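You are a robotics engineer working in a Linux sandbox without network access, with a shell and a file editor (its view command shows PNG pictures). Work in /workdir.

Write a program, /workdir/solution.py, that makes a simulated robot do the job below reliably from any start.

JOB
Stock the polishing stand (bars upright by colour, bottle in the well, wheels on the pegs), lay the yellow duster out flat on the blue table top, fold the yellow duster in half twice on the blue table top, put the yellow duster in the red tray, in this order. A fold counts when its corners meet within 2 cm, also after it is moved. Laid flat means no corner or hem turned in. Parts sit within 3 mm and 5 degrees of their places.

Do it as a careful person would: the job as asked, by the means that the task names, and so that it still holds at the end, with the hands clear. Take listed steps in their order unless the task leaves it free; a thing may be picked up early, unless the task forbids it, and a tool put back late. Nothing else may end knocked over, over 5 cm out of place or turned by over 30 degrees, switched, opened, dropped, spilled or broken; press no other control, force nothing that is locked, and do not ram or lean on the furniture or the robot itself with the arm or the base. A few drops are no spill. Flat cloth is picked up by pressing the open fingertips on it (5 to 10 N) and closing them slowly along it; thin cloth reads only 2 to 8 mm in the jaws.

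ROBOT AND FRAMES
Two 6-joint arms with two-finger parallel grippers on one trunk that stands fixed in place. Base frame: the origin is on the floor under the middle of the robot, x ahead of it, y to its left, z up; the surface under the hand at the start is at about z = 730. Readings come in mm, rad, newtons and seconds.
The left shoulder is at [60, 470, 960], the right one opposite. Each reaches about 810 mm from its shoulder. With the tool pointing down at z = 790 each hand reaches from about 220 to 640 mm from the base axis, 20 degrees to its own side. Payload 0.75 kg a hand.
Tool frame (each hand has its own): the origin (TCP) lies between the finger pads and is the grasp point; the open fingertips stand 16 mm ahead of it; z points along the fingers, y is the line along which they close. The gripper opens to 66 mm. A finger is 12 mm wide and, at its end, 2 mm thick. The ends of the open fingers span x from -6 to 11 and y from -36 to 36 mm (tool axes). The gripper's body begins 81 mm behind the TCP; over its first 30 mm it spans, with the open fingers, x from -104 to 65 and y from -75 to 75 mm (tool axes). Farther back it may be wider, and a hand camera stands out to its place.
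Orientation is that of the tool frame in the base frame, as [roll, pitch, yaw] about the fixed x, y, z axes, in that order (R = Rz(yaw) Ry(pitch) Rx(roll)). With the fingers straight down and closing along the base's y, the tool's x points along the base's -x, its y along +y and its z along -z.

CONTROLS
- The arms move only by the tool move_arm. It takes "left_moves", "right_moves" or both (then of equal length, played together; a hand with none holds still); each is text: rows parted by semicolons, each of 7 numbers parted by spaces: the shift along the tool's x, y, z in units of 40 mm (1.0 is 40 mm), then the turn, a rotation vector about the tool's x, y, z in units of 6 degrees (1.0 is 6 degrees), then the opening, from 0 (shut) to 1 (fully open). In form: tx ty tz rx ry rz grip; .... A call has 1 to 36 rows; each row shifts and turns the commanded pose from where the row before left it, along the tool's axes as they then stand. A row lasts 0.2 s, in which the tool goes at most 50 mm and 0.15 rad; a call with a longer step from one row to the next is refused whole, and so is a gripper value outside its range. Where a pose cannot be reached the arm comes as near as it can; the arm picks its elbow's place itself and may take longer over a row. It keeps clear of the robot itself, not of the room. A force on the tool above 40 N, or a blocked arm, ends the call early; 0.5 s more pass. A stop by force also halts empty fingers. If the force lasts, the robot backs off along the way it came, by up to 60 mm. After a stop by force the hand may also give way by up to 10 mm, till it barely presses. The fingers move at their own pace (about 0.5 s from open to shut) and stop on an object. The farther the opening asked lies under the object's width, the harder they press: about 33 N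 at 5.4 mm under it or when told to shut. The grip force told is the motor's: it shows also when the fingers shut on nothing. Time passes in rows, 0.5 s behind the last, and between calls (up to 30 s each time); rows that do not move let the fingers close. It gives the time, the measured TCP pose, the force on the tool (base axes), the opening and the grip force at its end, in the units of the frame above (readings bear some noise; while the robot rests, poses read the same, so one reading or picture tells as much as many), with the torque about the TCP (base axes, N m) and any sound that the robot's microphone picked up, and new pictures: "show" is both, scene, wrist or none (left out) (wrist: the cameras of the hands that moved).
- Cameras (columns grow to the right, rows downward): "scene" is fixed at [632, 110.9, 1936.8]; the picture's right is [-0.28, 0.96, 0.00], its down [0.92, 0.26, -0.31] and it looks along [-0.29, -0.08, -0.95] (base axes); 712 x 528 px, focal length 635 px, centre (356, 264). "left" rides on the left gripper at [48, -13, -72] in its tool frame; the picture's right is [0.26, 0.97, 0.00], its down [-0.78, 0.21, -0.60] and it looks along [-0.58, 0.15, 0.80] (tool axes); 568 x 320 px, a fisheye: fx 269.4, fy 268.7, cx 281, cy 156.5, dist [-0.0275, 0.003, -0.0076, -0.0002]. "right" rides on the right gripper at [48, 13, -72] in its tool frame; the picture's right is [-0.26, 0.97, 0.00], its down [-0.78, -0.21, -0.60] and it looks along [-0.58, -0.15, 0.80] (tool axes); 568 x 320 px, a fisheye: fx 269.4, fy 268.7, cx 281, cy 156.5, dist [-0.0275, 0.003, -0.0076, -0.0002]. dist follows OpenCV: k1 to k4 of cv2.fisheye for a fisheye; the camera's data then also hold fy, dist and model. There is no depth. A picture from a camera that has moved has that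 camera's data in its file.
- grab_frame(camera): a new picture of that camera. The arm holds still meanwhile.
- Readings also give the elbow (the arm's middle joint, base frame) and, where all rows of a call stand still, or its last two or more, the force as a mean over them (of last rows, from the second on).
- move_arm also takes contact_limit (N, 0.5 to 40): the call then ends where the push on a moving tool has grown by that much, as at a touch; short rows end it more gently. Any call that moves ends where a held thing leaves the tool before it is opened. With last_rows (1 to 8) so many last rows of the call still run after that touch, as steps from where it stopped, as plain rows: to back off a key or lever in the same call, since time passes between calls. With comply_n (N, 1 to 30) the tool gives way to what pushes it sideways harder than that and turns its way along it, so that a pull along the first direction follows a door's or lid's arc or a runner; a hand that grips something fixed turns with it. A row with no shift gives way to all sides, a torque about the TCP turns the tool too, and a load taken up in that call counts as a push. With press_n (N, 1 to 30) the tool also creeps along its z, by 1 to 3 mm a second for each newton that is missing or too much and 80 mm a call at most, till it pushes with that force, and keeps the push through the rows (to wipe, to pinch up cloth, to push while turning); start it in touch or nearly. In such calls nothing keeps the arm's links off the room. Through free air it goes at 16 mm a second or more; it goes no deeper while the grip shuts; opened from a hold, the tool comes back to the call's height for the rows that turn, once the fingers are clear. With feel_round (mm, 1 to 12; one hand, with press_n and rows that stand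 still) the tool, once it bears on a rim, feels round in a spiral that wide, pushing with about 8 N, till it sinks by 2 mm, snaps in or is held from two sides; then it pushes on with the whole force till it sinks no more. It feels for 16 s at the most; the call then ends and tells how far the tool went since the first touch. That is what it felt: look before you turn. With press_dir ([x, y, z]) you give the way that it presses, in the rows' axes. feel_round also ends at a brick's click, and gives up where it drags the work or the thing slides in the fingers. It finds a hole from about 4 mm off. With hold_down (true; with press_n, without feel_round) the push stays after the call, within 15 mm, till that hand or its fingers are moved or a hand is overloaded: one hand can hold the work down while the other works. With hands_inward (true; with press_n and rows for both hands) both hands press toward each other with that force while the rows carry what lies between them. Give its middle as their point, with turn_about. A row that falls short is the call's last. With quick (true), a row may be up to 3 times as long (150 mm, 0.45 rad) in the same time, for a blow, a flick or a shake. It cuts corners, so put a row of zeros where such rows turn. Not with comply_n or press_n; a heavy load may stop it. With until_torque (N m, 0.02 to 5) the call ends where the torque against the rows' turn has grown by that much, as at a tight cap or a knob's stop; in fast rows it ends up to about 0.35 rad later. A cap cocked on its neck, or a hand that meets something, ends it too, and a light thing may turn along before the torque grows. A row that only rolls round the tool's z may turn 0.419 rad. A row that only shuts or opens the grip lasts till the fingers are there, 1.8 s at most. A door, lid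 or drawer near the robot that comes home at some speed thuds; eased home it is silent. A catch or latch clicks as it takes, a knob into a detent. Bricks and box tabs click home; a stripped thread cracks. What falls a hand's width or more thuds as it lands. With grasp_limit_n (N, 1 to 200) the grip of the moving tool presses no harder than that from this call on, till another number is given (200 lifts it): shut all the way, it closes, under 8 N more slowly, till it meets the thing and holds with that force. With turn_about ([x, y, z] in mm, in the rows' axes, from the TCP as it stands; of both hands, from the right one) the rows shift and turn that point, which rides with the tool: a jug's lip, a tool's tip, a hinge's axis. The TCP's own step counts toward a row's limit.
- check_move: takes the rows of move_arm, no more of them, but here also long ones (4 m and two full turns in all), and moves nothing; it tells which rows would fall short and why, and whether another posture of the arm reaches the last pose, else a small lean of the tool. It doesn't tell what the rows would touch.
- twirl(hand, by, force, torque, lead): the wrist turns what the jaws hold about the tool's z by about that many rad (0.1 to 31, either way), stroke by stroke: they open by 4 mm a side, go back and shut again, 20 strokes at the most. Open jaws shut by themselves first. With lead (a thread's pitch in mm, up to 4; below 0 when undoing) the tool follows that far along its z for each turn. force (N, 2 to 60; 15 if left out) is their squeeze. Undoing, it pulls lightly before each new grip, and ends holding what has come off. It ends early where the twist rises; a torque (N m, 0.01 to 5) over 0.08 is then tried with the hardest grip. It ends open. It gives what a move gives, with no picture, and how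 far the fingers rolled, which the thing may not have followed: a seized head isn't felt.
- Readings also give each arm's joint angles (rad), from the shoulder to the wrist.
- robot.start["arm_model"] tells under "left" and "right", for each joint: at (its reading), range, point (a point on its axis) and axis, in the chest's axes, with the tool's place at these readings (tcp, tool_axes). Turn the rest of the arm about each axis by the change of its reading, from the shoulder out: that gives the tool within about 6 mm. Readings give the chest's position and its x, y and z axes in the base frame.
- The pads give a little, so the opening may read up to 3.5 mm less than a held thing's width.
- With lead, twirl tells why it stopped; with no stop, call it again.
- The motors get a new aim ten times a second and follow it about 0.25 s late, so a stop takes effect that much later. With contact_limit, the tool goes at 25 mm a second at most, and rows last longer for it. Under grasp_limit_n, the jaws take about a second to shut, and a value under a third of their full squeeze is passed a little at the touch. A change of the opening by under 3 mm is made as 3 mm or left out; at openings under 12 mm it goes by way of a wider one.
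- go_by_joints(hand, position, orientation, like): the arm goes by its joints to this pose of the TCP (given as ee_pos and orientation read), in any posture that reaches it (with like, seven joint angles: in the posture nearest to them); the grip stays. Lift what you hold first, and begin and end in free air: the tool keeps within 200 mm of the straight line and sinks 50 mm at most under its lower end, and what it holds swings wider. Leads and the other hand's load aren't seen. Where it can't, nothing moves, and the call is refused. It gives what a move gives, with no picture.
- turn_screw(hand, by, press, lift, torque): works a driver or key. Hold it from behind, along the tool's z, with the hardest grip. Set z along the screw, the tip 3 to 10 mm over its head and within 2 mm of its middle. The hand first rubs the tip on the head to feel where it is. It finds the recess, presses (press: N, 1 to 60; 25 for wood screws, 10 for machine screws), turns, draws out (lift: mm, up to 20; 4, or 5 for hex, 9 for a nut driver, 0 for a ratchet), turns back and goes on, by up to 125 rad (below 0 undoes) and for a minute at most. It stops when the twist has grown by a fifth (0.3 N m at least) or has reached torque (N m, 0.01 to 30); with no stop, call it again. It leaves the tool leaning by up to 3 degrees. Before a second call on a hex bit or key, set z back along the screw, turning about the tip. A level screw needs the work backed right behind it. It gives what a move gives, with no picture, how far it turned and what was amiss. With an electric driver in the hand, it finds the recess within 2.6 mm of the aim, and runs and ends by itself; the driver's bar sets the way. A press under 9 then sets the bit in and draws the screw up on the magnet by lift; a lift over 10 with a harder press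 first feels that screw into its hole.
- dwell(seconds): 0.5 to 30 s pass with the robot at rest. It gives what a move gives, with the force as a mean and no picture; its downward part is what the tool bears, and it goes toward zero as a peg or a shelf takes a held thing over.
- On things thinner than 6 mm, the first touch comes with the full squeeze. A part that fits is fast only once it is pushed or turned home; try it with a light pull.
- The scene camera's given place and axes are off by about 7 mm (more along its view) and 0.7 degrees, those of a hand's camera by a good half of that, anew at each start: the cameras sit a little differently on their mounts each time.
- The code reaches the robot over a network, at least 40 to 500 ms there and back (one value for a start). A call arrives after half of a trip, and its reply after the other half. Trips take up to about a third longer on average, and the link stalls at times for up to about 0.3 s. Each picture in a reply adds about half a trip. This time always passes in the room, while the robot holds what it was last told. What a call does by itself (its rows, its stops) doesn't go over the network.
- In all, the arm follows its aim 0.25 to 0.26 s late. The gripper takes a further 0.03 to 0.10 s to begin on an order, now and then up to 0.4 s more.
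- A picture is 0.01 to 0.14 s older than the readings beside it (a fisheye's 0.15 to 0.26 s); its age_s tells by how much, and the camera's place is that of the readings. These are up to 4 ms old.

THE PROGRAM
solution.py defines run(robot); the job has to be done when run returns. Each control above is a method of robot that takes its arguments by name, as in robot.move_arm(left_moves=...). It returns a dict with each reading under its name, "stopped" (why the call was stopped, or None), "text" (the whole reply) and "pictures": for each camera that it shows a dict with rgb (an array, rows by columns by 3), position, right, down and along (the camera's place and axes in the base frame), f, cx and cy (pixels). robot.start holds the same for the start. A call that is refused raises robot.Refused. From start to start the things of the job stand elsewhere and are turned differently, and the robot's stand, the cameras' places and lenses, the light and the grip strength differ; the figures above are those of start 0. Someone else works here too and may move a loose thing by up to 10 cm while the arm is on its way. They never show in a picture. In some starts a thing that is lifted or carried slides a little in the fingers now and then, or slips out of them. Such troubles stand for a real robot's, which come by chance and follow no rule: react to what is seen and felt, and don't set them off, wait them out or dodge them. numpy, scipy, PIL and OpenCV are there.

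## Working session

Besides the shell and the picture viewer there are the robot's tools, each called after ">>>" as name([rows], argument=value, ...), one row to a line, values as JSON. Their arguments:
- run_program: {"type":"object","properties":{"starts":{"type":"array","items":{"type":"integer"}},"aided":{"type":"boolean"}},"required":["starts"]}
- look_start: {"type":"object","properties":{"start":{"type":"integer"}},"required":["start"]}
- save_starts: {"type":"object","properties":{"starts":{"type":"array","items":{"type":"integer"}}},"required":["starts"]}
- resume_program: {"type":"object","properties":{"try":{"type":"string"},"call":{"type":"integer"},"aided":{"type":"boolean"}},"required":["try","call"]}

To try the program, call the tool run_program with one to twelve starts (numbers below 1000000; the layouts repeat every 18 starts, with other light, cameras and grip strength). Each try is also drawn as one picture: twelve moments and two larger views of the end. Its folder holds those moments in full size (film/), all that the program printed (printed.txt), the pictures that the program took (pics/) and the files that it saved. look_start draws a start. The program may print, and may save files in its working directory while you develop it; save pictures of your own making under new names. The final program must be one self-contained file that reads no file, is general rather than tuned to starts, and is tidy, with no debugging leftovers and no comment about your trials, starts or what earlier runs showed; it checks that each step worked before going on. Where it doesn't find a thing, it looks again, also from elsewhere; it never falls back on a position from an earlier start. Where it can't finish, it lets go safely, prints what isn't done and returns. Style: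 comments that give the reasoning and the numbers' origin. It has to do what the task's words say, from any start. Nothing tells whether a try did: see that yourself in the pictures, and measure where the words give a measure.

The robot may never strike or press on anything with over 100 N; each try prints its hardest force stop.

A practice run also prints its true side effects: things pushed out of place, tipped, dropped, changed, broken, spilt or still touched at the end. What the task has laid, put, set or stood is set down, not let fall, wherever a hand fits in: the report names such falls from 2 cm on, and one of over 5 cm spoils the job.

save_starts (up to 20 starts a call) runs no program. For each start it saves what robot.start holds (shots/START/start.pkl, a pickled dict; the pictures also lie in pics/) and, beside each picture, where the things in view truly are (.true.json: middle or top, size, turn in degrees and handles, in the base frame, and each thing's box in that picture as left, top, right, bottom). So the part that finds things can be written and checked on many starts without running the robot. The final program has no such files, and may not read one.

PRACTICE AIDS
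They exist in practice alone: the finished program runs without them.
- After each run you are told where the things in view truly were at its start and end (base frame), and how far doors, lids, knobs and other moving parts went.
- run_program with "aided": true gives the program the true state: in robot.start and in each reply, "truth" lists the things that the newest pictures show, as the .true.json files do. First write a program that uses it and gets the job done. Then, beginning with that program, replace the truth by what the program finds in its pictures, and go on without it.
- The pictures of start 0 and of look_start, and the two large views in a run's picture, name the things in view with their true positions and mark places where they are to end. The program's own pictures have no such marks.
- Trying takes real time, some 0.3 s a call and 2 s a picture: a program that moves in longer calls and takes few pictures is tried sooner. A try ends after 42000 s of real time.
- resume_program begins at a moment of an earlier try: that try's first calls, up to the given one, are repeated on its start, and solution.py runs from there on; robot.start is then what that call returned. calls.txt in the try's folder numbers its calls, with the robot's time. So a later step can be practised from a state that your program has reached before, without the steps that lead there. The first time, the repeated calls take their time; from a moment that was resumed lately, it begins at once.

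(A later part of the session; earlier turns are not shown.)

```bash
cd /workdir && cat sim/cl.py; ls -t sim | head -14 | tr '\n' ' '; cat sim/rig.py sim/e4.py sim/sweep.py; which gcc cc
```

```text
"""my own rough model of the duster (numpy, guessed parameters) and two floating hands; mm, vertex mass 1"""
import os; os.environ['OMP_NUM_THREADS']=os.environ['OPENBLAS_NUM_THREADS']='1'
import sys; sys.path.insert(0,'/workdir/dev')
import numpy as np, time, cv2, scipy.sparse as sp
from scipy.spatial.transform import Rotation
N=13; NV=N*N; G=9810.
def cr(u,v): return u[:,[1,2,0]]*v[:,[2,0,1]]-u[:,[2,0,1]]*v[:,[1,2,0]]
def dot(u,v): return np.einsum('ij,ij->i',u,v)
FV=np.array([(x,side*out,16-up) for side in (1,-1) for up in (0,75) for x in (-1.4-0.19*up,8.2+0.15*up) for out in (0,2+0.45*up)]); FS=np.repeat([1,-1],8)
FQ=[(0,1,3,2),(0,2,6,4),(1,3,7,5),(0,1,5,4),(2,3,7,6)]
FT=np.array([t for a,b,c,d in FQ for t in ((a,b,c),(a,c,d))]); FE=np.array([(0,1),(1,3),(3,2),(2,0),(0,4),(1,5),(2,6),(3,7)])
DEF=dict(dt=0.0008,mut=0.4,muc=0.5,muf=1.0,c=22.,yld=45.,tray=(400,425),ks=0.25,kd=0.25,kc=1.,air=0.5,b=0.,thick=2.5)
class Sim:
    def __init__(s,**k):
        P=s.P={**DEF,**k}; h=292/(N-1); g=(np.arange(N)-6)*h; s.x0=np.array([(x,y,0) for x in g for y in g])/1000
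        s.tri=np.array([t for i in range(N-1) for j in range(N-1) for a in [i*N+j] for t in ((a,a+N,a+N+1),(a,a+N+1,a+1))]); E={}
        for t in s.tri:
            for i in range(3): E[t[i],t[(i+1)%3]]=t[(i+2)%3]
        s.H=np.array([(a,b,c,E[b,a]) for (a,b),c in E.items() if a<b and (b,a) in E]); s.E=np.array(sorted({tuple(sorted(e)) for e in E})); ne=len(s.E)
        s.D=sp.csr_matrix((np.tile([-1.,1],ne),s.E.ravel(),np.arange(ne+1)*2),(ne,NV)); s.DT=s.D.T.tocsr(); s.L0=np.linalg.norm(s.D@s.x0,axis=1)*1000; s.L=s.L0.copy()
        s.ke=np.where(s.L0>h*1.1,P['kd'],P['ks'])
        L=np.linalg.norm(s.x0[s.H[:,0]]-s.x0[s.H[:,1]],axis=1)*1000; s.k=P['c']**3*G/h**2*L*L/(h*h)*2*P['dt']**2; s.rest=np.zeros(len(L)); s.th=np.zeros(len(L)); s.idx=(s.H.T[:,:,None]*3+np.arange(3)).ravel()
        tx,ty=P['tray']; rim=np.array([(tx+a*102.5,ty+b*102.5,z) for z in (-5,24) for a,b in ((1,1),(-1,1),(-1,-1),(1,-1))]); o=NV+32
        s.x=np.vstack([s.x0*1000,np.zeros((32,3)),rim]); s.v=np.zeros_like(s.x)      # v: mm per step
        s.AT=np.vstack([s.tri,*[FT+NV+8*i for i in range(4)],[(o+a,o+b,o+c) for i in range(4) for j in [(i+1)%4] for a,b,c in ((i,j,j+4),(i,j+4,i+4))]])
        s.AE=np.vstack([s.E,*[FE+NV+8*i for i in range(4)],[(o+4+i,o+4+(i+1)%4) for i in range(4)]]); V=np.arange(len(s.x))
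        s.okVT=~(V[:,None,None]==s.AT).any(2)&((V[:,None]<NV)|(s.AT[:,0]<NV))
        s.okEE=~(s.E[:,None,:,None]==s.AE[None,:,None,:]).any((2,3))&(np.arange(ne)[:,None]<np.arange(len(s.AE)))
        s.aim={}; s.ext={}; s.kick=0; s.pins={}; s.ids=np.zeros(0,int); s.n=s.T=np.zeros((0,3)); s.xb=None; s.count=0; s.TT=np.zeros((NV,2)); s.fb=0
        for n,y in (('left',1),('right',-1)): s.put(n,np.array([0,1000.*y,500]),np.eye(3),66)
    def X(s): return s.x[:NV].copy()
    def setX(s,X): s.x[:NV]=X; s.v[:]=0; s.xb=None; s.L=np.linalg.norm(s.D@X,axis=1)
    def bend(s):
        a,b,c,d=(s.x[s.H[:,i]] for i in range(4)); e=b-a; ca=c-a; da=d-a; n1=cr(e,ca); n2=cr(da,e); l2=dot(e,e); l=np.sqrt(l2)
        th=np.arctan2(dot(cr(n2,n1),e)/l,dot(n1,n2)); dth=(th-s.th+np.pi)%(2*np.pi)-np.pi; s.th=th=s.th+dth
        y=np.radians(s.P['yld']); s.rest=np.clip(s.rest,np.minimum(th,3.1)-y,np.maximum(th,-3.1)+y)
        T=-s.k*(th-s.rest+s.P['b']*th+dth*1.5+6*(th-th.clip(-3.04,3.04)))
        g1=n1*(T*l/np.maximum(dot(n1,n1),5e4))[:,None]; g2=n2*(T*l/np.maximum(dot(n2,n2),5e4))[:,None]; gb=-(dot(ca,e)/l2)[:,None]*g1-(dot(da,e)/l2)[:,None]*g2
        s.fb=np.bincount(s.idx,np.concatenate([-g1-g2-gb,gb,g1,g2]).ravel(),3*NV).reshape(-1,3)-s.v[:NV]*s.P['air']*s.P['dt']; s.fb[:,2]-=G*s.P['dt']**2*(1-s.kick)
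    def broad(s):
        x=s.x.astype(np.float32); s.xb=s.x.copy(); m=7; T=x[s.AT]; lo,hi=T.min(1)-m,T.max(1)+m; ok=s.okVT.copy()
        for k in range(3): ok&=(x[:,None,k]>lo[:,k])&(x[:,None,k]<hi[:,k])
        s.vt=np.nonzero(ok); T=x[s.AE]; lo,hi=T.min(1)-m/2,T.max(1)+m/2; ok=s.okEE.copy(); ne=len(s.E)
        for k in range(3): ok&=(hi[:ne,None,k]>lo[:,k])&(lo[:ne,None,k]<hi[:,k])
        i,j=np.nonzero(ok); a=x[s.E[i,0]]; u=x[s.E[i,1]]-a; c=x[s.AE[j,0]]; w=x[s.AE[j,1]]-c; r=a-c; A,B,C,D,E=dot(u,u),dot(u,w),dot(w,w),dot(u,r),dot(w,r)
        p=((B*E-C*D)/(A*C-B*B+1)).clip(0,1); q=((B*p+E)/C).clip(0,1); p=((B*q-D)/A).clip(0,1); d=r+p[:,None]*u-q[:,None]*w; k=dot(d,d)<m*m; s.ee=i[k],j[k]
    def narrow(s):
        x=s.x
        if s.xb is None or np.abs(x-s.xb).max()>3.5: s.broad()
        i,j=s.vt; t=s.AT[j]; a=x[t[:,0]]; u=x[t[:,1]]-a; w=x[t[:,2]]-a; r=x[i]-a; A,B,C,D,E=dot(u,u),dot(u,w),dot(w,w),dot(u,r),dot(w,r); det=A*C-B*B+1e-6
        p=(C*D-B*E)/det; q=(A*E-B*D)/det; k=np.flatnonzero((p>-.02)&(q>-.02)&(p+q<1.02)); p,q=p[k],q[k]
        I1=np.c_[i[k],t[k]]; W1=np.c_[np.ones(len(k)),p+q-1,-p,-q]; n1=cr(u[k],w[k]); id1=i[k]*1000+j[k]
        i,j=s.ee; a=x[s.E[i,0]]; u=x[s.E[i,1]]-a; c=x[s.AE[j,0]]; w=x[s.AE[j,1]]-c; r=a-c; A,B,C,D,E=dot(u,u),dot(u,w),dot(w,w),dot(u,r),dot(w,r); det=A*C-B*B+1e-6
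        p=(B*E-C*D)/det; q=(A*E-B*D)/det; k=np.flatnonzero((p>0)&(p<1)&(q>0)&(q<1)&(det>0.06*A*C)); p,q=p[k],q[k]
        I=np.vstack([I1,np.c_[s.E[i[k]],s.AE[j[k]]]]); W=np.vstack([W1,np.c_[1-p,p,q-1,-q]]); n=np.vstack([n1,cr(u[k],w[k])]); ids=np.r_[id1,1000000+i[k]*1000+j[k]]
        n/=np.sqrt(dot(n,n))[:,None]+1e-9; gap=dot(n,np.einsum('ij,ijk->ik',W,x[I])); sign=np.sign(gap); T=np.zeros_like(n)
        if len(s.ids):
            at=np.searchsorted(s.ids,ids).clip(0,len(s.ids)-1); old=s.ids[at]==ids; sign[old]=np.sign(dot(s.n[at[old]],n[old])); T[old]=s.T[at[old]]
        gap*=sign; k=(gap<5)&(gap>-2.5); I,W=I[k],W[k]; s.n=(n*sign[:,None])[k]; s.ids=ids[k]; s.T=T[k]; rigid=(I>=NV).any(1)
        s.W=sp.csr_matrix((W.ravel(),I.ravel(),np.arange(len(I)+1)*4),(len(I),len(x))); s.WT=s.W.T
        s.thick=np.where(rigid,1.0,s.P['thick']); s.mu=np.where((I>=NV+32).any(1),s.P['mut'],np.where(rigid,s.P['muf'],s.P['muc']))
        aW=np.abs(W)*(I<NV); load=np.bincount(I.ravel(),(aW*aW.sum(1)[:,None]).ravel(),len(x)); s.kk=np.minimum(0.2,0.9/(load[I].max(1,initial=0)+1e-6))[:,None]
    def step(s):
        P=s.P; x,v=s.x,s.v; s.count+=1
        if s.xb is None or s.count>=s.next: s.narrow(); s.next=s.count+int(np.clip(1.2/(np.abs(v).max()+1e-6),3,24))
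        if s.count%3==0: s.bend()
        e=s.D@x[:NV]; L=np.sqrt(dot(e,e)); dl=L-s.L0; f=s.fb-s.DT@(e*((s.ke*np.maximum(dl,dl*P['kc'])+0.08*(L-s.L))/L)[:,None]); s.L=L
        if len(s.ids):
            u=s.W@v; un=dot(u,s.n); pen=s.thick-dot(s.W@x,s.n); Nf=np.maximum(0,pen-0.5*un)*(pen>0); ut=u-un[:,None]*s.n; T=s.T+ut
            T*=np.minimum(1,s.mu*Nf/(np.sqrt(dot(T,T))+1e-12))[:,None]; f+=(s.WT@(s.kk*(Nf[:,None]*s.n-1.5*T+0.5*s.T)))[:NV]; s.T=T
        pen=1.25-x[:NV,2]; Nf=np.maximum(0,pen-0.7*v[:NV,2])*(pen>0); T=s.TT+v[:NV,:2]; T*=np.minimum(1,P['mut']*Nf/(np.hypot(T[:,0],T[:,1])+1e-12))[:,None]; f[:,2]+=0.25*Nf; f[:,:2]-=0.15*(1.7*T-0.7*s.TT); s.TT=T
        v[:NV]+=f
        for n,(vs,W,Wi,A) in s.pins.items():
            h=s.sl(n); v[vs]+=(Wi@(0.25*(A@x[h]-W@x[vs])+0.6*(A@v[h]-W@v[vs]))).clip(-1.5,1.5)
        x+=v
    def sl(s,n): o=NV+16*(n=='right'); return slice(o,o+16)
    def fix(s,n,items):
        if not items: s.pins.pop(n,None); return
        vs=np.unique([s.tri[t] for t,*_ in items]); W=np.zeros((len(items),len(vs))); A=np.zeros((len(items),16))
        for i,(t,b,loc,side) in enumerate(items):
            W[i,np.searchsorted(vs,s.tri[t])]=b
            for k,sd in enumerate((1,-1)): A[i,8*k:8*k+8]=np.r_[loc,1]@np.linalg.pinv(np.c_[FV[8*k:8*k+8],np.ones(8)])*(0.5 if side==0 else side==sd)
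        s.pins[n]=vs,W,W.T@np.linalg.inv(W@W.T+0.05*np.eye(len(W))),A
    def cast(s,o,u):
        """(distance, triangle, weights) of the layers on a line"""
        T=s.X()[s.tri]; A=np.stack([T[:,1]-T[:,0],T[:,2]-T[:,0],np.tile(-u,(len(T),1))],2); ok=np.abs(np.linalg.det(A))>1; A[~ok]=np.eye(3)
        r=np.linalg.solve(A,(o-T[:,0])[...,None])[...,0]; hit=ok&(r[:,0]>=0)&(r[:,1]>=0)&(r[:,:2].sum(1)<1)
        return sorted([(r[t,2],t,(1-r[t,0]-r[t,1],r[t,0],r[t,1])) for t in np.flatnonzero(hit)],key=lambda h:h[0])
    def under(s,n,p,R,w):
        out=[]
        for side in (1,-1):
            for x in (-1.4,8.2):
                o=p+R@(x,side*(w/2+1),16); o[2]=0; out.append((side,o,s.cast(o,np.array([0,0,1.]))))
        return out
    def clamp(s,n):
        p,R,w=s.hand(n); items=[]; layers=0; s.ext.pop(n,0)
        for x,z in ((-1.4,14),(8.2,14),(3.4,6),(3.4,-2),(11,-12)):
            hits=[h for h in s.cast(p+R@(x,0,z),R[:,1]) if abs(h[0])<w/2+3]; layers=max(layers,len(hits))
            items+=[(t,b,(x,(i-(len(hits)-1)/2)*2.4,z),0) for i,(_,t,b) in enumerate(hits)]
        s.fix(n,items); return layers
    def hand(s,n): a=s.aim[n]; return a[0]*1000,a[1],a[2]*1000
    def verts(s,p,R,w,n=None): return (FV+np.outer(FS*w/2,(0,1,0))+np.outer(2.5*(FS==s.ext.get(n,0)),(0,0,1)))@R.T+p
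    def put(s,n,p,R,w): s.aim[n]=[p/1000,R.copy(),w/1000]; s.x[s.sl(n)]=s.verts(p,R,w); s.v[s.sl(n)]=0; s.xb=None
    def row(s,goals,T=0.2):
        m=max(1,round(T/0.04)); k=int(T/m/s.P['dt']); was={n:s.verts(*s.hand(n),n) for n in s.aim}
        for n,(p,R,w) in goals.items(): s.aim[n]=[p/1000,R.copy(),w/1000]
        for j in range(m):
            for n in s.aim: s.v[s.sl(n)]=(was[n]+(j+1)/m*(s.verts(*s.hand(n),n)-was[n])-s.x[s.sl(n)])/k*(0.27 if s.lag and n in s.pins else 1)
            s.next=0
            for i in range(k): s.step()
        s.v[NV:]=0
    lag=False
    def save(s): return dict(x=s.X(),rest=s.rest.copy(),th=s.th.copy())
    def load(s,S): s.setX(S['x']); s.rest=S['rest'].copy(); s.th=S['th'].copy(); s.pins={}; s.ids=np.zeros(0,int)
    def corners(s): return s.X()[[0,N*(N-1),N*N-1,N-1]]
q2.py a.txt q1.py st j13.py cl.py j12.py e5.py j11.log err1.txt err2.txt j11.py j10.log j10.py """the program's own motions on the model"""
from cl import *
from dry import *
import lib,dry
Z=np.array([0,0,730.])
def cloth_truth(*a): pass
lib.cloth_truth=cloth_truth
def outline(X,tri):
    im=np.zeros((1000,900),np.uint8)
    for t in tri: cv2.fillConvexPoly(im,np.rint((X[t,:2]+(0,300))*8).astype(np.int32),1,shift=3)
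    P=gaussian_filter1d(max(cv2.findContours(im,cv2.RETR_EXTERNAL,cv2.CHAIN_APPROX_NONE)[0],key=len)[:,0]-(0,300.),2.0,axis=0,mode='wrap')
    if cross(P,np.roll(P,-1,0)).sum()<0: P=P[::-1]
    c=Cloth.__new__(Cloth); a=np.r_[0,np.cumsum(norm(P-np.roll(P,-1,0)))]
    c.outline=np.array([np.interp(np.arange(0,a[-1],STEP),a[:-1],x) for x in P.T]).T; c.area=cross(P,np.roll(P,-1,0)).sum()/2
    c.middle=mask_pixels(im).mean(0)-(0,300); c.free=np.ones(len(c.outline),bool); return c
def draw(s,X=None,az=35,el=28,scale=1.5,centre=None,size=(420,300),hands=True):
    X=s.X() if X is None else X; c=(X.min(0)+X.max(0))/2 if centre is None else centre; e=np.array([np.cos(az*DEG)*np.cos(el*DEG),np.sin(az*DEG)*np.cos(el*DEG),np.sin(el*DEG)]); r=unit(np.cross(UP,e)); u=np.cross(e,r)
    pr=lambda P:np.c_[(P-c)@r*scale+size[0]/2,-(P-c)@u*scale+size[1]/2,(P-c)@e]; V=pr(X); im=np.full((size[1],size[0],3),(120,140,170),np.uint8); zb=np.full(im.shape[:2],-1e9); L=unit(np.array([.3,-.4,.85]))
    for t in s.tri:
        A=V[t]; x0,y0=np.floor(A[:,:2].min(0)).astype(int).clip(0); x1,y1=np.minimum(np.ceil(A[:,:2].max(0)).astype(int)+1,size); M=np.c_[A[:,:2],np.ones(3)]
        if x1<=x0 or y1<=y0 or abs(np.linalg.det(M))<1: continue
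        yy,xx=np.mgrid[y0:y1,x0:x1]; b=np.dstack([xx,yy,np.ones_like(xx)])@np.linalg.inv(M); z=b@A[:,2]; m=(b.min(2)>=-1e-6)&(z>zb[y0:y1,x0:x1])
        n=unit(np.cross(X[t[1]]-X[t[0]],X[t[2]]-X[t[0]])); col=np.array((250,215,60) if n@e>0 else (250,150,70))*(0.62+0.38*(n@L)*np.sign(n@e))
        zb[y0:y1,x0:x1][m]=z[m]; im[y0:y1,x0:x1][m]=(col*np.where(b.min(2)[m]<0.025,0.8,1)[:,None]).astype(np.uint8)
    for k,i in enumerate([0,N*(N-1),N*N-1,N-1]): q=tuple(V[i,:2].astype(int).tolist()); cv2.circle(im,q,2,(255,0,255),-1); cv2.putText(im,str(k),(q[0]+3,q[1]),0,.35,(120,0,120),1)
    for n in s.aim if hands else ():
        p,R,w=s.hand(n)
        for side in (1,-1): cv2.polylines(im,[pr(p+np.array([(-9,side*w/2,-24),(-1.4,side*w/2,16),(8.2,side*w/2,16),(14,side*w/2,-24)])@R.T)[:,:2].astype(np.int32)],False,(0,0,0),1)
    return im
class Rig:
    def __init__(r,ck='109_start54/ck236.pkl',**k):
        w=r.w=restore('/workdir/runs/'+ck); s=r.s=Sim(tray=w.tray.p[:2],**k); r.held={}; r.film=[]; r.every=0; r.count=0; r.view={}
        w.play=r.play; w.hold_still=r.still; w.press=r.press; w.fly=r.fly; w.park=r.park; w.duster=lambda h=0: outline(s.X(),s.tri); w.look=lambda *a:None; w.rig=r
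    def flat(r,turn=0,yaw=0.,shift=(0,0),seed=0,noise=0.):
        s=r.s; s.setX(s.x0*1000@rot_z(turn*np.pi/2+yaw).T+(*(r.w.bed+shift),1.3)); s.rest=np.random.default_rng(seed).normal(0,noise*DEG,len(s.rest)); s.th[:]=0; r.park(); s.row({},0.3)
    def crease(r,corner,kind,angle):
        """a set that makes a corner stand up"""
        s=r.s; ij=np.array(np.divmod(s.H[:,:2],N)).transpose(1,2,0); d=np.abs(ij-[(0,0),(N-1,0),(N-1,N-1),(0,N-1)][corner]); k=d.sum(2)
        if corner%2: s.rest[(k==kind).all(1)]=angle*DEG
        else: s.rest[(d.max(2)==kind).all(1)]=0.8*angle*DEG; s.rest[(d[...,0]==d[...,1]).all(1)&(d.max((1,2))<=kind)]=0*angle*DEG
    def snap(r,**k): r.film.append(draw(r.s,**{**r.view,**k}))
    def park(r,*arms):
        for a in arms or r.w.arms: r.s.put(a.name,np.array([0,1000. if a.name=='left' else -1000,500]),DOWN,66); a.width=a.opening=66; r.s.pins.pop(a.name,None); r.held.pop(a.name,None)
    def fly(r,arm,goal,opening=None,**k):
        arm.width=arm.opening=arm.opening if opening is None else opening; r.s.put(arm.name,goal.p-Z,goal.R,arm.width); arm.read_q=arm.solve(goal)-arm.offset
    def press(r,arm,force,way):
        s,n,P=r.s,arm.name,arm.pose; w=s.hand(n)[2]; U=s.under(n,P.p-Z,P.R,w); tipz=[(P.p-Z+P.R@(x,side*(w/2+1),16))[2] for side in (1,-1) for x in (-1.4,8.2)]
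        if n in r.held: U=[(side,o,[h for h in hits if h[0]<z+1]) for (side,o,hits),z in zip(U,tipz)]
        gaps=np.array([z-(1+1.5*len(h) if h else 0) for z,(_,_,h) in zip(tipz,U)]); P=P.raised(-gaps.min()); gaps-=gaps.min()
        items=[(t,b,P.R.T@(o+(0,0,1.2+1.9*i)-P.p+Z)-(0,side*w/2,0),side) for k,(side,o,hits) in enumerate(U) if gaps[k//2*2:k//2*2+2].min()<1.6 for i,(_,t,b) in enumerate(hits) if r.all_layers or i==len(hits)-1]
        for k in (0,2):
            if not U[k][2] and not U[k+1][2]: s.ext[n]=U[k][0]
        s.row({n:(P.p-Z,P.R,s.aim[n][2]*1000)},0.15); s.fix(n,items); s.row({},0.1); arm.read_q=arm.solve(P)-arm.offset; r.held.pop(n,None)
    all_layers=True
    def still(r,openings,rows=1,**o): r.play({a:[a.pose]*rows for a in openings},{a:np.resize(v,rows) for a,v in openings.items()},pressing=True)
    def play(r,paths,openings=None,pressing=False,**o):
        s=r.s; count=max(map(len,paths.values())); s.lag=not pressing and not openings and all(a.name in r.held for a in paths)
        for a in paths:
            if not pressing and a.name not in r.held: s.pins.pop(a.name,None)
        for i in range(count):
            goals={}; shut=[]
            for a,path in paths.items():
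                P=path[min(i,len(path)-1)]; ws=np.atleast_1d((openings or {}).get(a,a.opening)); wd=ws[min(i,len(ws)-1)]; n=a.name
                if wd>0 and n in r.held: r.held.pop(n); s.pins.pop(n,None)
                if wd==0 and a.opening>0: shut.append(a)
                a.opening=wd; a.width=wd if n not in r.held else a.width; goals[n]=(P.p-Z,P.R,8. if a in shut else r.held.get(n,wd)); a.read_q=a.solve(P)-a.offset
            idle=not s.pins and np.abs(s.v).max()<30*s.P['dt'] and all(g[0][2]-25>s.X()[:,2].max() and s.hand(n)[0][2]-25>s.X()[:,2].max() for n,g in goals.items())
            if idle:
                for n,g in goals.items(): s.put(n,*g)
                continue
            s.kick=0
            for a in paths:
                if pressing and i<2 and a.name in s.pins and a.name not in r.held and goals[a.name][2]<s.hand(a.name)[2]:
                    p,R,wd=s.hand(a.name); L=(s.X()-p)@R; s.kick=s.kick+25*((np.abs(L[:,0]-3.4)<26)&(np.abs(L[:,1])<wd/2-10))
            s.row(goals); s.kick=0
            for a in shut:
                k=s.clamp(a.name); a.width=1+1.3*k if k else 0; r.held[a.name]=2.5*k+0.5; s.aim[a.name][2]=r.held[a.name]/1000
            r.count+=1
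            if r.every and r.count%r.every==0: r.snap()
        if s.lag: s.row({},0.5); s.lag=False
    def report(r,tag=''):
        r.park(); r.s.row({},0.4); c=r.w.duster(); m,ahead,size=c.frame(); C=r.s.corners(); local=np.c_[(C[:,:2]-m)@np.array([ahead,left_of(ahead)]).T,C[:,2]]
        g=[(round(norm(C[i]-C[j])),round(norm((C[i]-C[j])[:2]))) for i in range(4) for j in range(i) if norm(C[i]-C[j])<120]
        print('=',tag,np.round(local).astype(int).tolist(),'top',round(r.s.X()[:,2].max()),'GAP',g if len(g)<3 else np.max(g,0),np.round(size),'t %.0f'%(time.time()-T0),flush=True); return c
T0=time.time()
"""python3 e4.py jN "k list" "call" out"""
import sys; A=sys.argv[:]
from sweep import *
import sweep; FILM=[]
def peek(w,tag): w.rig.snap(); print("  ",tag,w.rig.s.corners().astype(int).tolist())
sweep.peek=peek
for k in eval(A[2]):
    r,P=strip(k); w=r.w; c=w.duster(); print(P); r.view=dict(az=30,el=25,scale=1.5)
    try: exec(A[3]); r.report('end'); r.snap(az=45,el=45,scale=2)
    except Lost: print('lost'); r.snap()
    FILM+=r.film
show(FILM,int(A[5]) if len(A)>5 else 5,0.75,out='/workdir/v/%s.png'%A[4])
"""python3 sweep.py name seconds : random trials of job() from name.py on cached strips; appends to name.log"""
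from rig import *
import io,contextlib,pickle,json
exec(open('/workdir/dev/folds.py').read()); name=sys.argv[1]; rng=np.random.default_rng(); U=lambda a,b: round(float(rng.uniform(a,b)),1); pick=lambda *v: v[rng.integers(len(v))]
def peek(*a): pass
def strip(k):
    g=np.random.default_rng(k); mu=round(g.uniform(.55,.9),2); P=dict(c=[14,15,16,17,18,20][k//2],yld=round(g.uniform(40,55)),mut=mu,muc=mu,b=.2); r=Rig(**P); r.w.settle=lambda *a:0; f='/workdir/sim/st/%d.pkl'%k; r.park()
    if not os.path.exists(f):
        r.flat(noise=4,turn=k%2,seed=k); f1c(r.w,r.w.duster(),pitch=35,x=295); r.report(); pickle.dump(r.s.save(),open(f,'wb'))
    r.s.load(pickle.load(open(f,'rb'))); return r,{**P,'turn':k%2,'k':k}
def gaps(r):
    C=r.s.corners(); D=C[:,None]-C; return round(norm(D).max(),1),round(norm(D[...,:2]).max(),1)
def slip_off(w,arms,way,far):
    widths=np.array([13.,22.]); w.play({a:[a.pose.moved(a.pose.R[:,1]*-np.sign(a.pose.R[:2,1]@way)*x/2) for x in widths] for a in arms},{a:widths for a in arms})
    w.play({a:through([a.pose,a.pose.moved(np.r_[far*way,4]),a.pose.moved(np.r_[(far+15)*way,50])],14) for a in arms})
def slip_off(w,arms,way,far): r=w.rig; r.s.P['air']=60; r.park(); r.s.row({},0.2); r.s.P['air']=.5
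def hung(r,a): return tips(a)[2]-730-r.s.X()[:,2].min()+rng.normal(0,3)
exec(open(name+'.py').read())
if __name__=='__main__':
  while time.time()-T0<float(sys.argv[2]):
    out=io.StringIO(); P={}
    with contextlib.redirect_stdout(out):
        try: r,P=strip(int(rng.integers(12))); job(r,r.w,r.w.duster(),P); r.report(); P['g3'],P['g2']=gaps(r); P['top']=round(r.s.X()[:,2].max()); P['line']=out.getvalue().strip().split('\n')[-1]
        except Lost: P['g3']=P['g2']=99
    print(json.dumps(P),file=open(name+'.log','a'))
which: no cc in (/usr/local/sbin:/usr/local/bin:/usr/sbin:/usr/bin:/sbin:/bin)
```

```bash
cd /workdir/sim && cat > r1.py <<'E'
"""plan R on the model"""
from rig import *
import io,contextlib,pickle,json
lib.peek=lambda *a:None
def strip(k,ck='163_start109/ck249.pkl'):
    g=np.random.default_rng(k); mu=round(g.uniform(.55,.9),2); P=dict(c=[13,14,15,16,17,18][k//2%6],yld=85,mut=mu,muc=mu,b=0.,thick=2.2); r=Rig(ck,**P); w,s=r.w,r.s; w.settle=lambda *a:0; r.park()
    F=s.x0*1000@rot_z(k%2*np.pi/2).T; x0=max(322,w.tray.p[0]-100)-13; rim=w.tray.p[1]-105; oh=g.uniform(21,27); t=146-F[:,1]   # t from the left end
    z=np.interp(t,(0,oh+6,oh+75),(27,27,0)); y=rim+oh-t+np.interp(t,(oh+6,oh+75),(0,5.5)); u=np.abs(F[:,0])
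    X=np.c_[x0+u,y,z+1.4+np.where(u<1,1.5,3.0*(F[:,0]>0))]; 
    s.th[:]=0
    for a in np.linspace(0,3.0,8):
        s.setX(np.c_[np.where(F[:,0]>0,-u*np.cos(a),u),F[:,1],np.where(F[:,0]>0,u*np.sin(a),0)]); s.bend()
    s.setX(X); s.bend(); s.rest+=g.normal(0,8*DEG,len(s.rest)); s.P['air']=20; s.row({},0.5); s.P['air']=.5; r.F=F
    return r,P
def state(r):
    r.park(); r.s.row({},0.4); X=r.s.X(); F=r.F; at_=lambda a,b:X[norm(F[:,:2]-(a,b)).argmin()]; C=r.s.corners()
    return dict(gap=round(norm(C[:,None]-C).max()),M=np.round(at_(0,146)-at_(0,-146)).astype(int).tolist(),L4=np.round(at_(-146,146)-at_(-146,-146)).astype(int).tolist(),L3=np.round(at_(146,146)-at_(-146,-146)).astype(int).tolist())
if __name__=='__main__':
    film=[]
    for k in eval(sys.argv[1]):
        r,P=strip(k); w=r.w; r.every=7; r.view=dict(az=20,el=30,scale=1.2,centre=np.array([390,100,50]))
        try: w.fold_second(w.duster())
        except Lost: print('lost')
        print(P,state(r),time.time()-T0); r.snap(); film+=r.film[1::1][:7]+r.film[-1:]
    show(film,8,0.48,out='/workdir/v/%s.png'%sys.argv[2])
E
(python3 r1.py "[0,3,5]" a > a.txt 2>&1 &  python3 r1.py "[6,9,10]" b > b.txt 2>&1; wait); cat a.txt b.txt | cut -c1-220
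```

```text
Traceback (most recent call last):
  File "/workdir/sim/r1.py", line 22, in <module>
    try: w.fold_second(w.duster())
         ~~~~~~~~~~~~~^^^^^^^^^^^^
  File "/workdir/dev/lib.py", line 2447, in fold_second
    arm, (crossing, right) = self.left, self.strip_ends(cloth)
                                        ~~~~~~~~~~~~~~~^^^^^^^
  File "/workdir/dev/lib.py", line 2439, in strip_ends
    crossing = cloth_in(cloth.view, TRAY_RIM + 4).edge(on_rim, ahead, 8) - K["side"] * ahead
                        ^^^^^^^^^^
AttributeError: 'Cloth' object has no attribute 'view'
Traceback (most recent call last):
  File "/workdir/sim/r1.py", line 22, in <module>
    try: w.fold_second(w.duster())
         ~~~~~~~~~~~~~^^^^^^^^^^^^
  File "/workdir/dev/lib.py", line 2447, in fold_second
    arm, (crossing, right) = self.left, self.strip_ends(cloth)
                                        ~~~~~~~~~~~~~~~^^^^^^^
  File "/workdir/dev/lib.py", line 2439, in strip_ends
    crossing = cloth_in(cloth.view, TRAY_RIM + 4).edge(on_rim, ahead, 8) - K["side"] * ahead
                        ^^^^^^^^^^
AttributeError: 'Cloth' object has no attribute 'view'
```

View /workdir/v/a.png

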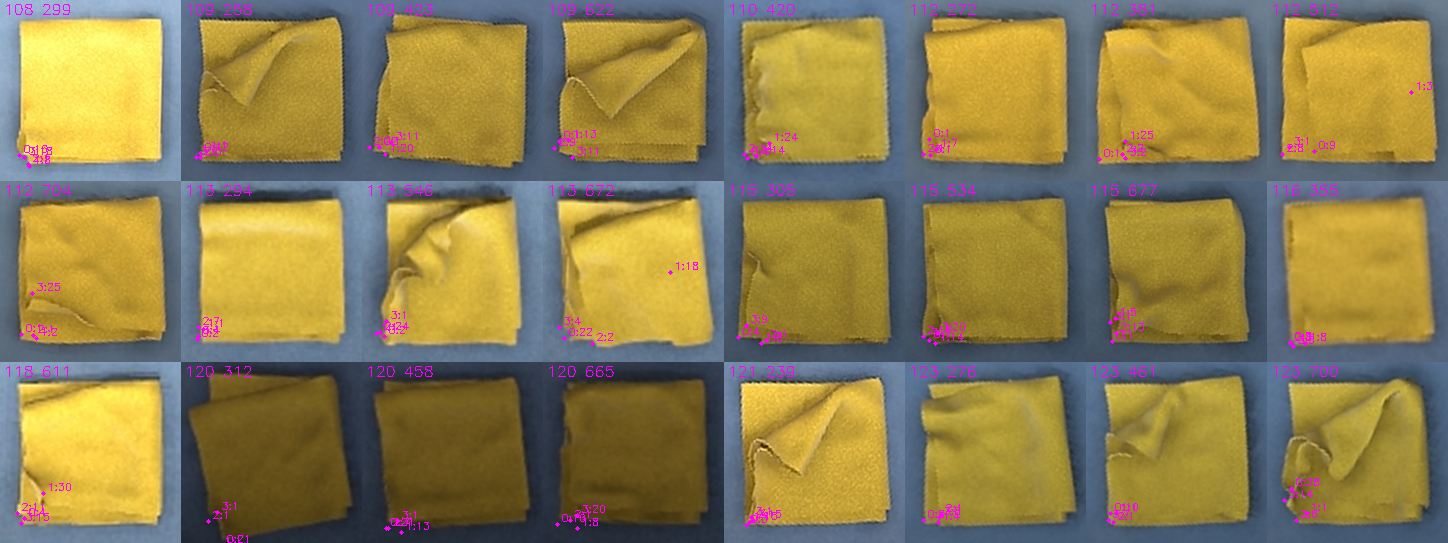

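```bash
cd /workdir/sim && sed -i 's/^lib.peek=lambda \*a:None/lib.peek=lambda *a:None; lib.cloth_in=lambda c,h:c; Cloth.view=property(lambda c:c)/' r1.py && (python3 r1.py "[0,3,5]" a > a.txt 2>&1 &  python3 r1.py "[6,9,10]" b > b.txt 2>&1; wait); cat a.txt b.txt | grep -v "laid\|overhang"| cut -c1-220
```

```text
   grip 3.60 depth 17.71 last -8
{'c': 13, 'yld': 85, 'mut': 0.77, 'muc': 0.77, 'b': 0.0, 'thick': 2.2} {'gap': 106, 'M': [8, 4, 23], 'L4': [-72, 75, 8], 'L3': [-2, -4, 4]} 11.466295003890991
   grip 3.60 depth 17.71 last -8
{'c': 14, 'yld': 85, 'mut': 0.58, 'muc': 0.58, 'b': 0.0, 'thick': 2.2} {'gap': 10, 'M': [3, 0, 15], 'L4': [2, 5, 6], 'L3': [0, -2, 4]} 23.004209280014038
   grip 2.30 depth 20.72 last -6
{'c': 15, 'yld': 85, 'mut': 0.83, 'muc': 0.83, 'b': 0.0, 'thick': 2.2} {'gap': 25, 'M': [5, 7, 4], 'L4': [-22, 8, 3], 'L3': [-24, -1, 4]} 35.50105929374695
   grip 3.60 depth 18.71 last -6
{'c': 16, 'yld': 85, 'mut': 0.74, 'muc': 0.74, 'b': 0.0, 'thick': 2.2} {'gap': 10, 'M': [7, 4, 21], 'L4': [3, 5, 6], 'L3': [-2, -3, 4]} 10.270891189575195
   grip 3.60 depth 17.71 last -8
{'c': 17, 'yld': 85, 'mut': 0.85, 'muc': 0.85, 'b': 0.0, 'thick': 2.2} {'gap': 11, 'M': [6, -1, 22], 'L4': [3, 5, 6], 'L3': [-1, -4, 4]} 22.229562282562256
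   grip 3.60 depth 16.71 last -8
{'c': 18, 'yld': 85, 'mut': 0.88, 'muc': 0.88, 'b': 0.0, 'thick': 2.2} {'gap': 10, 'M': [6, 3, 20], 'L4': [2, 5, 6], 'L3': [-1, -3, 4]} 32.09103274345398
```

View /workdir/v/a.png

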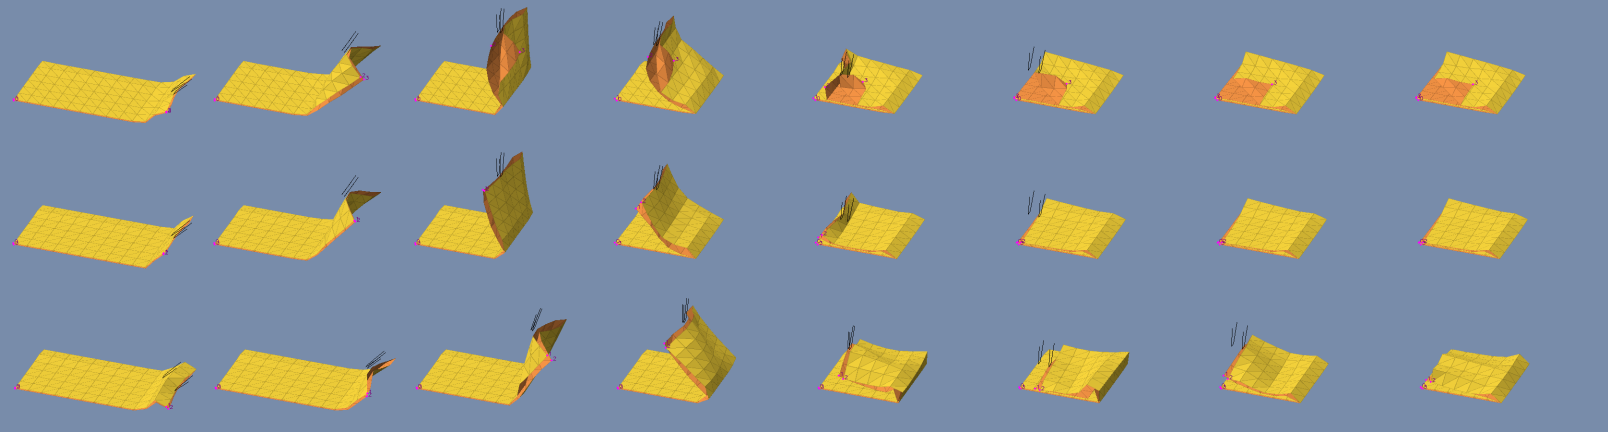

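```bash
cd /workdir && python3 dev/tv.py 4 0.9 100,170 163_start109:249,613 163_start121:230 163_start123:452 163_start109:414 163_start113:285 163_start108:290 163_start120:656 163_start109:254,618 163_start121:235 163_start123:457; grep -h "pinched both" runs/163_start1{09,21,23,13,08}/out.txt | cut -d' ' -f1,6,7 | tr '\n' ' '
```

```text
[239 2.30 3.20 [404 4.10 4.30 [603 4.30 4.90 [220 5.40 3.90 [257 4.40 2.30 [442 2.30 4.60 [681 3.90 3.00 [275 4.80 3.90 [527 3.60 2.40 [653 4.50 5.10 [280 4.70 3.10 
```

View /workdir/v/a.png

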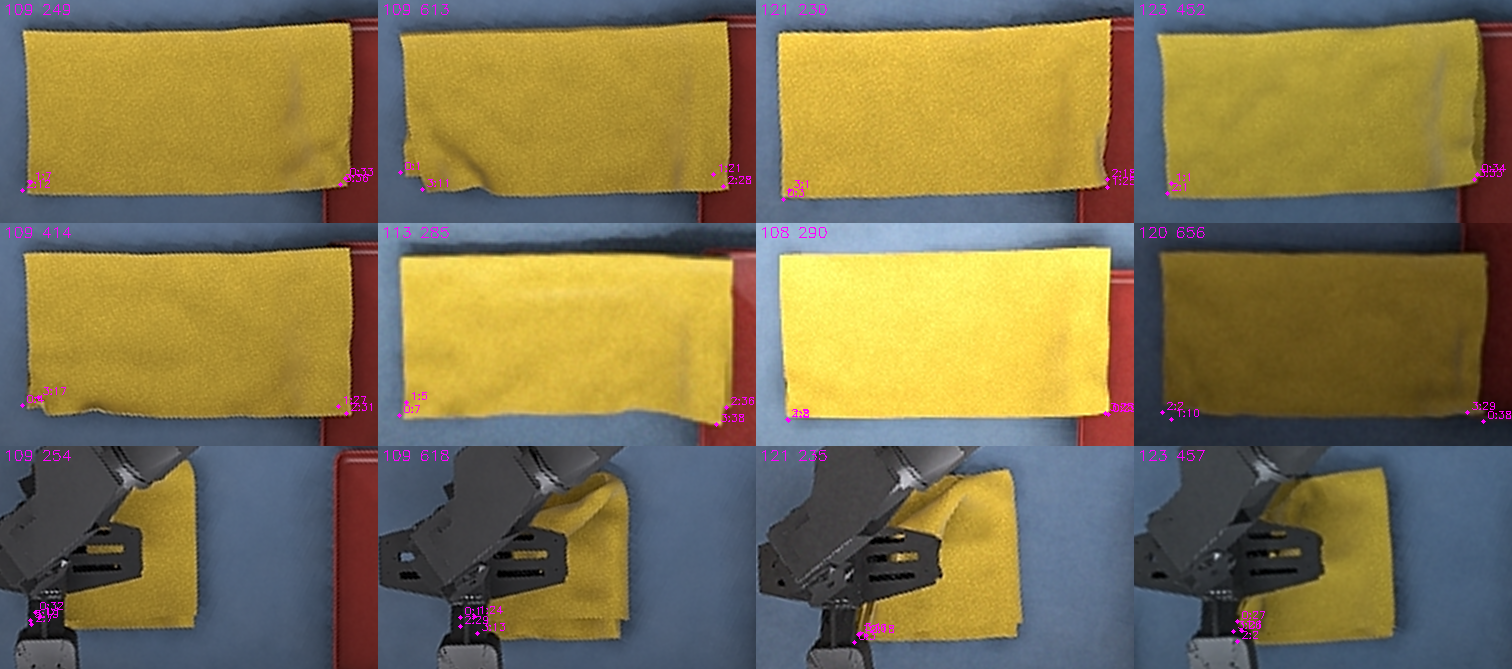

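```bash
cd /workdir/dev && cat > t99.py <<'E'
from off import *
import glob,re
for d in sorted(glob.glob('/workdir/runs/%s_start*'%sys.argv[1])):
    L=open(d+'/out.txt').read().split('\n'); last=''
    for i,l in enumerate(L):
        if 'DOING' in l: last=l.split()[-1]
        if 'SPREAD?' in l and 'CLOTH' in l: n0=int(l[1:].split()[0])
        if '= fold_first' in l:
            v=load('%s/v%03d.pkl'%(d,n0)); C=np.array([t for t in v.truth if t['name']=='yellow duster'][0]['own_corners'])-(0,0,730); c=cloth_in(v); m,a,size=c.frame(); loc=(C[:,:2]-m)@np.array([a,left_of(a)]).T
            o=[np.argmax(loc@s) for s in ((-1,-1),(1,-1),(1,1),(-1,1))]   # L1..L4
            F=np.array(eval(re.search(r'\[\[.*?\]\]',l[5:]).group()))[o]; nx=next((x for x in L[i+1:i+40] if '= fold_second' in x),None)
            G=np.array(eval(re.search(r'\[\[.*?\]\]',nx[5:]).group()))[o] if nx else None
            f=lambda x:','.join('%d'%round(y) for y in x)
            print(d[-3:],last[-4:].rjust(4),'par',o[0]%2,'z',f(C[o,2]).ljust(11),'side',f([norm(C[o[k]]-C[o[k-3]])-292 for k in range(4)]).ljust(15),'dg',f([norm(C[o[k]]-C[o[k+2]])-413 for k in (0,1)]).ljust(7),'| R',f(F[1]-F[0]).ljust(10),'L',f(F[2]-F[3]).ljust(10),'|',*([f(G[k]-G[0]).ljust(10) for k in (1,2,3)] if nx else []))
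E
python3 t99.py 163
```

```text
108 TWLF par 0 z 1,6,2,1     side -2,0,-9,5       dg -3,-2   | R 1,1,6      L 1,2,4      | 2,1,7      -9,-9,15   -7,-4,17  
109  TWL par 1 z 1,1,1,1     side -1,5,-7,-8      dg -7,-1   | R 7,-7,5     L 5,-5,3     | 6,-6,2     6,-8,8     2,-4,11   
109 TTWI par 0 z 4,12,3,4    side -17,-11,3,-16   dg 0,-29   | R -7,17,13   L 7,7,4      | -6,14,10   2,-6,21    7,11,19   
109 LILI par 0 z 7,10,3,1    side -12,-15,-1,-7   dg -4,-21  | R 16,22,10   L 11,8,7     | 16,15,10   8,-4,8     -1,12,12  
110 LIOL par 0 z 1,11,2,15   side -13,-3,-10,-13  dg -4,-24  | R -4,6,11    L 17,8,14    | -1,8,10    -4,-5,10   -14,19,20 
110 WWTW par 1 z 6,6,10,11   side -10,-13,-8,-7   dg -24,-3  | R 3,-20,9    L 63,-35,14  |
110 TTWI par 0 z 1,14,16,6   side -20,-18,-16,-9  dg -9,-36  | R -5,18,9    L 7,-35,-27  |
112 TWIL par 0 z 1,2,8,1     side 0,0,-7,-3       dg -7,0    | R 16,1,5     L 26,9,1     | 16,2,0     15,-6,0    11,7,6    
112 TTWL par 0 z 10,1,7,7    side -4,-1,0,-20     dg -7,-10  | R 4,3,2      L 34,11,9    | 4,3,0      4,-25,-1   -11,2,23  
112 TTWW par 1 z 8,12,1,8    side -4,-14,-7,-14   dg -18,-9  | R 10,-7,6    L -7,-5,-1   | 9,-7,7     -58,128,2  6,27,8    
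112 IOIL par 0 z 5,1,12,16   side -7,0,-11,-5     dg -3,-14  | R 2,5,2      L 49,10,5    | 3,3,1      -1,-13,0   -40,1,24  
113 TWWI par 1 z 2,4,8,1     side -4,0,-1,-4      dg -8,2    | R 11,-6,2    L 15,-9,2    | 10,-7,1    7,-5,3     -4,-5,6   
113 TTLI par 1 z 4,6,19,4    side -4,-12,-5,3     dg -14,1   | R 16,-2,4    L 4,-23,12   | 16,-2,1    13,-11,0   5,-6,23   
113 TWWI par 1 z 4,15,16,1   side -7,-12,-6,-9    dg -14,-10 | R 7,5,17     L 4,-9,2     | 7,5,18     -56,118,14 18,34,-2  
115 WWLI par 0 z 2,20,1,4    side -14,2,-6,-8     dg -5,-14  | R -8,-2,20   L 10,4,9     | 3,-4,7     -4,-29,3   -16,-19,8 
115 IWLI par 0 z 1,10,7,1    side -5,-2,-7,-5     dg -2,-11  | R 0,8,11     L 10,0,16    | 3,7,7      -4,-6,9    -7,9,13   
115 TTWI par 1 z 1,1,1,8     side -2,-4,-9,-7     dg -11,-4  | R 23,3,0     L -6,-7,3    | 20,2,0     -4,6,4     11,8,12   
116 !ILI par 0 z 1,3,1,1     side 0,2,-4,-7       dg 0,-6    | R 4,4,3      L 5,9,-1     | 4,4,2      0,1,5      0,17,5    
118 WL!L par 0 z 1,1,2,1     side -50,2,-6,-2     dg -35,-5  | R -28,-10,-10 L 27,-18,17  |
118 OIWI par 0 z 5,15,7,25   side -9,3,-12,-16    dg 1,-26   | R -4,2,15    L 15,7,30    | 3,1,11     -7,-5,7    -31,28,26 
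120 L!LI par 1 z 1,2,23,16   side -5,-12,-19,-7   dg -29,-2  | R 11,-10,2   L -5,-38,-4  | 7,-12,0    37,-3,0    34,3,20   
120 LILI par 1 z 1,7,3,1     side -4,-16,-14,-3   dg -24,-3  | R 7,-10,6    L 8,-21,4    | 6,-8,6     11,6,12    5,-7,20   
120 WFIL par 0 z 1,6,1,13    side -13,-2,-13,-18  dg -8,-25  | R 6,10,8     L 8,14,9     | 8,9,7      3,-12,9    -6,11,19  
121   TL par 1 z 1,1,4,1     side -6,3,-8,1       dg -5,-2   | R 8,-5,2     L 7,-2,7     | 8,-5,2     6,-2,14    3,2,14    
123 TLLL par 0 z 2,8,1,1     side -6,4,-1,-11     dg -8,-2   | R 8,-2,8     L 12,6,0     | 8,-2,3     6,-16,7    4,1,7     
123 LIFI par 1 z 9,6,1,1     side -18,-4,0,-4     dg -7,-12  | R 9,-4,0     L 4,-3,-1    | 10,-4,0    8,-7,6     1,-4,9    
123 TWIL par 1 z 15,6,10,1   side -15,-3,-11,-15  dg -27,-4  | R 13,-14,9   L 9,-9,21    | 8,-8,5     -12,-18,13 -22,-1,37 
```

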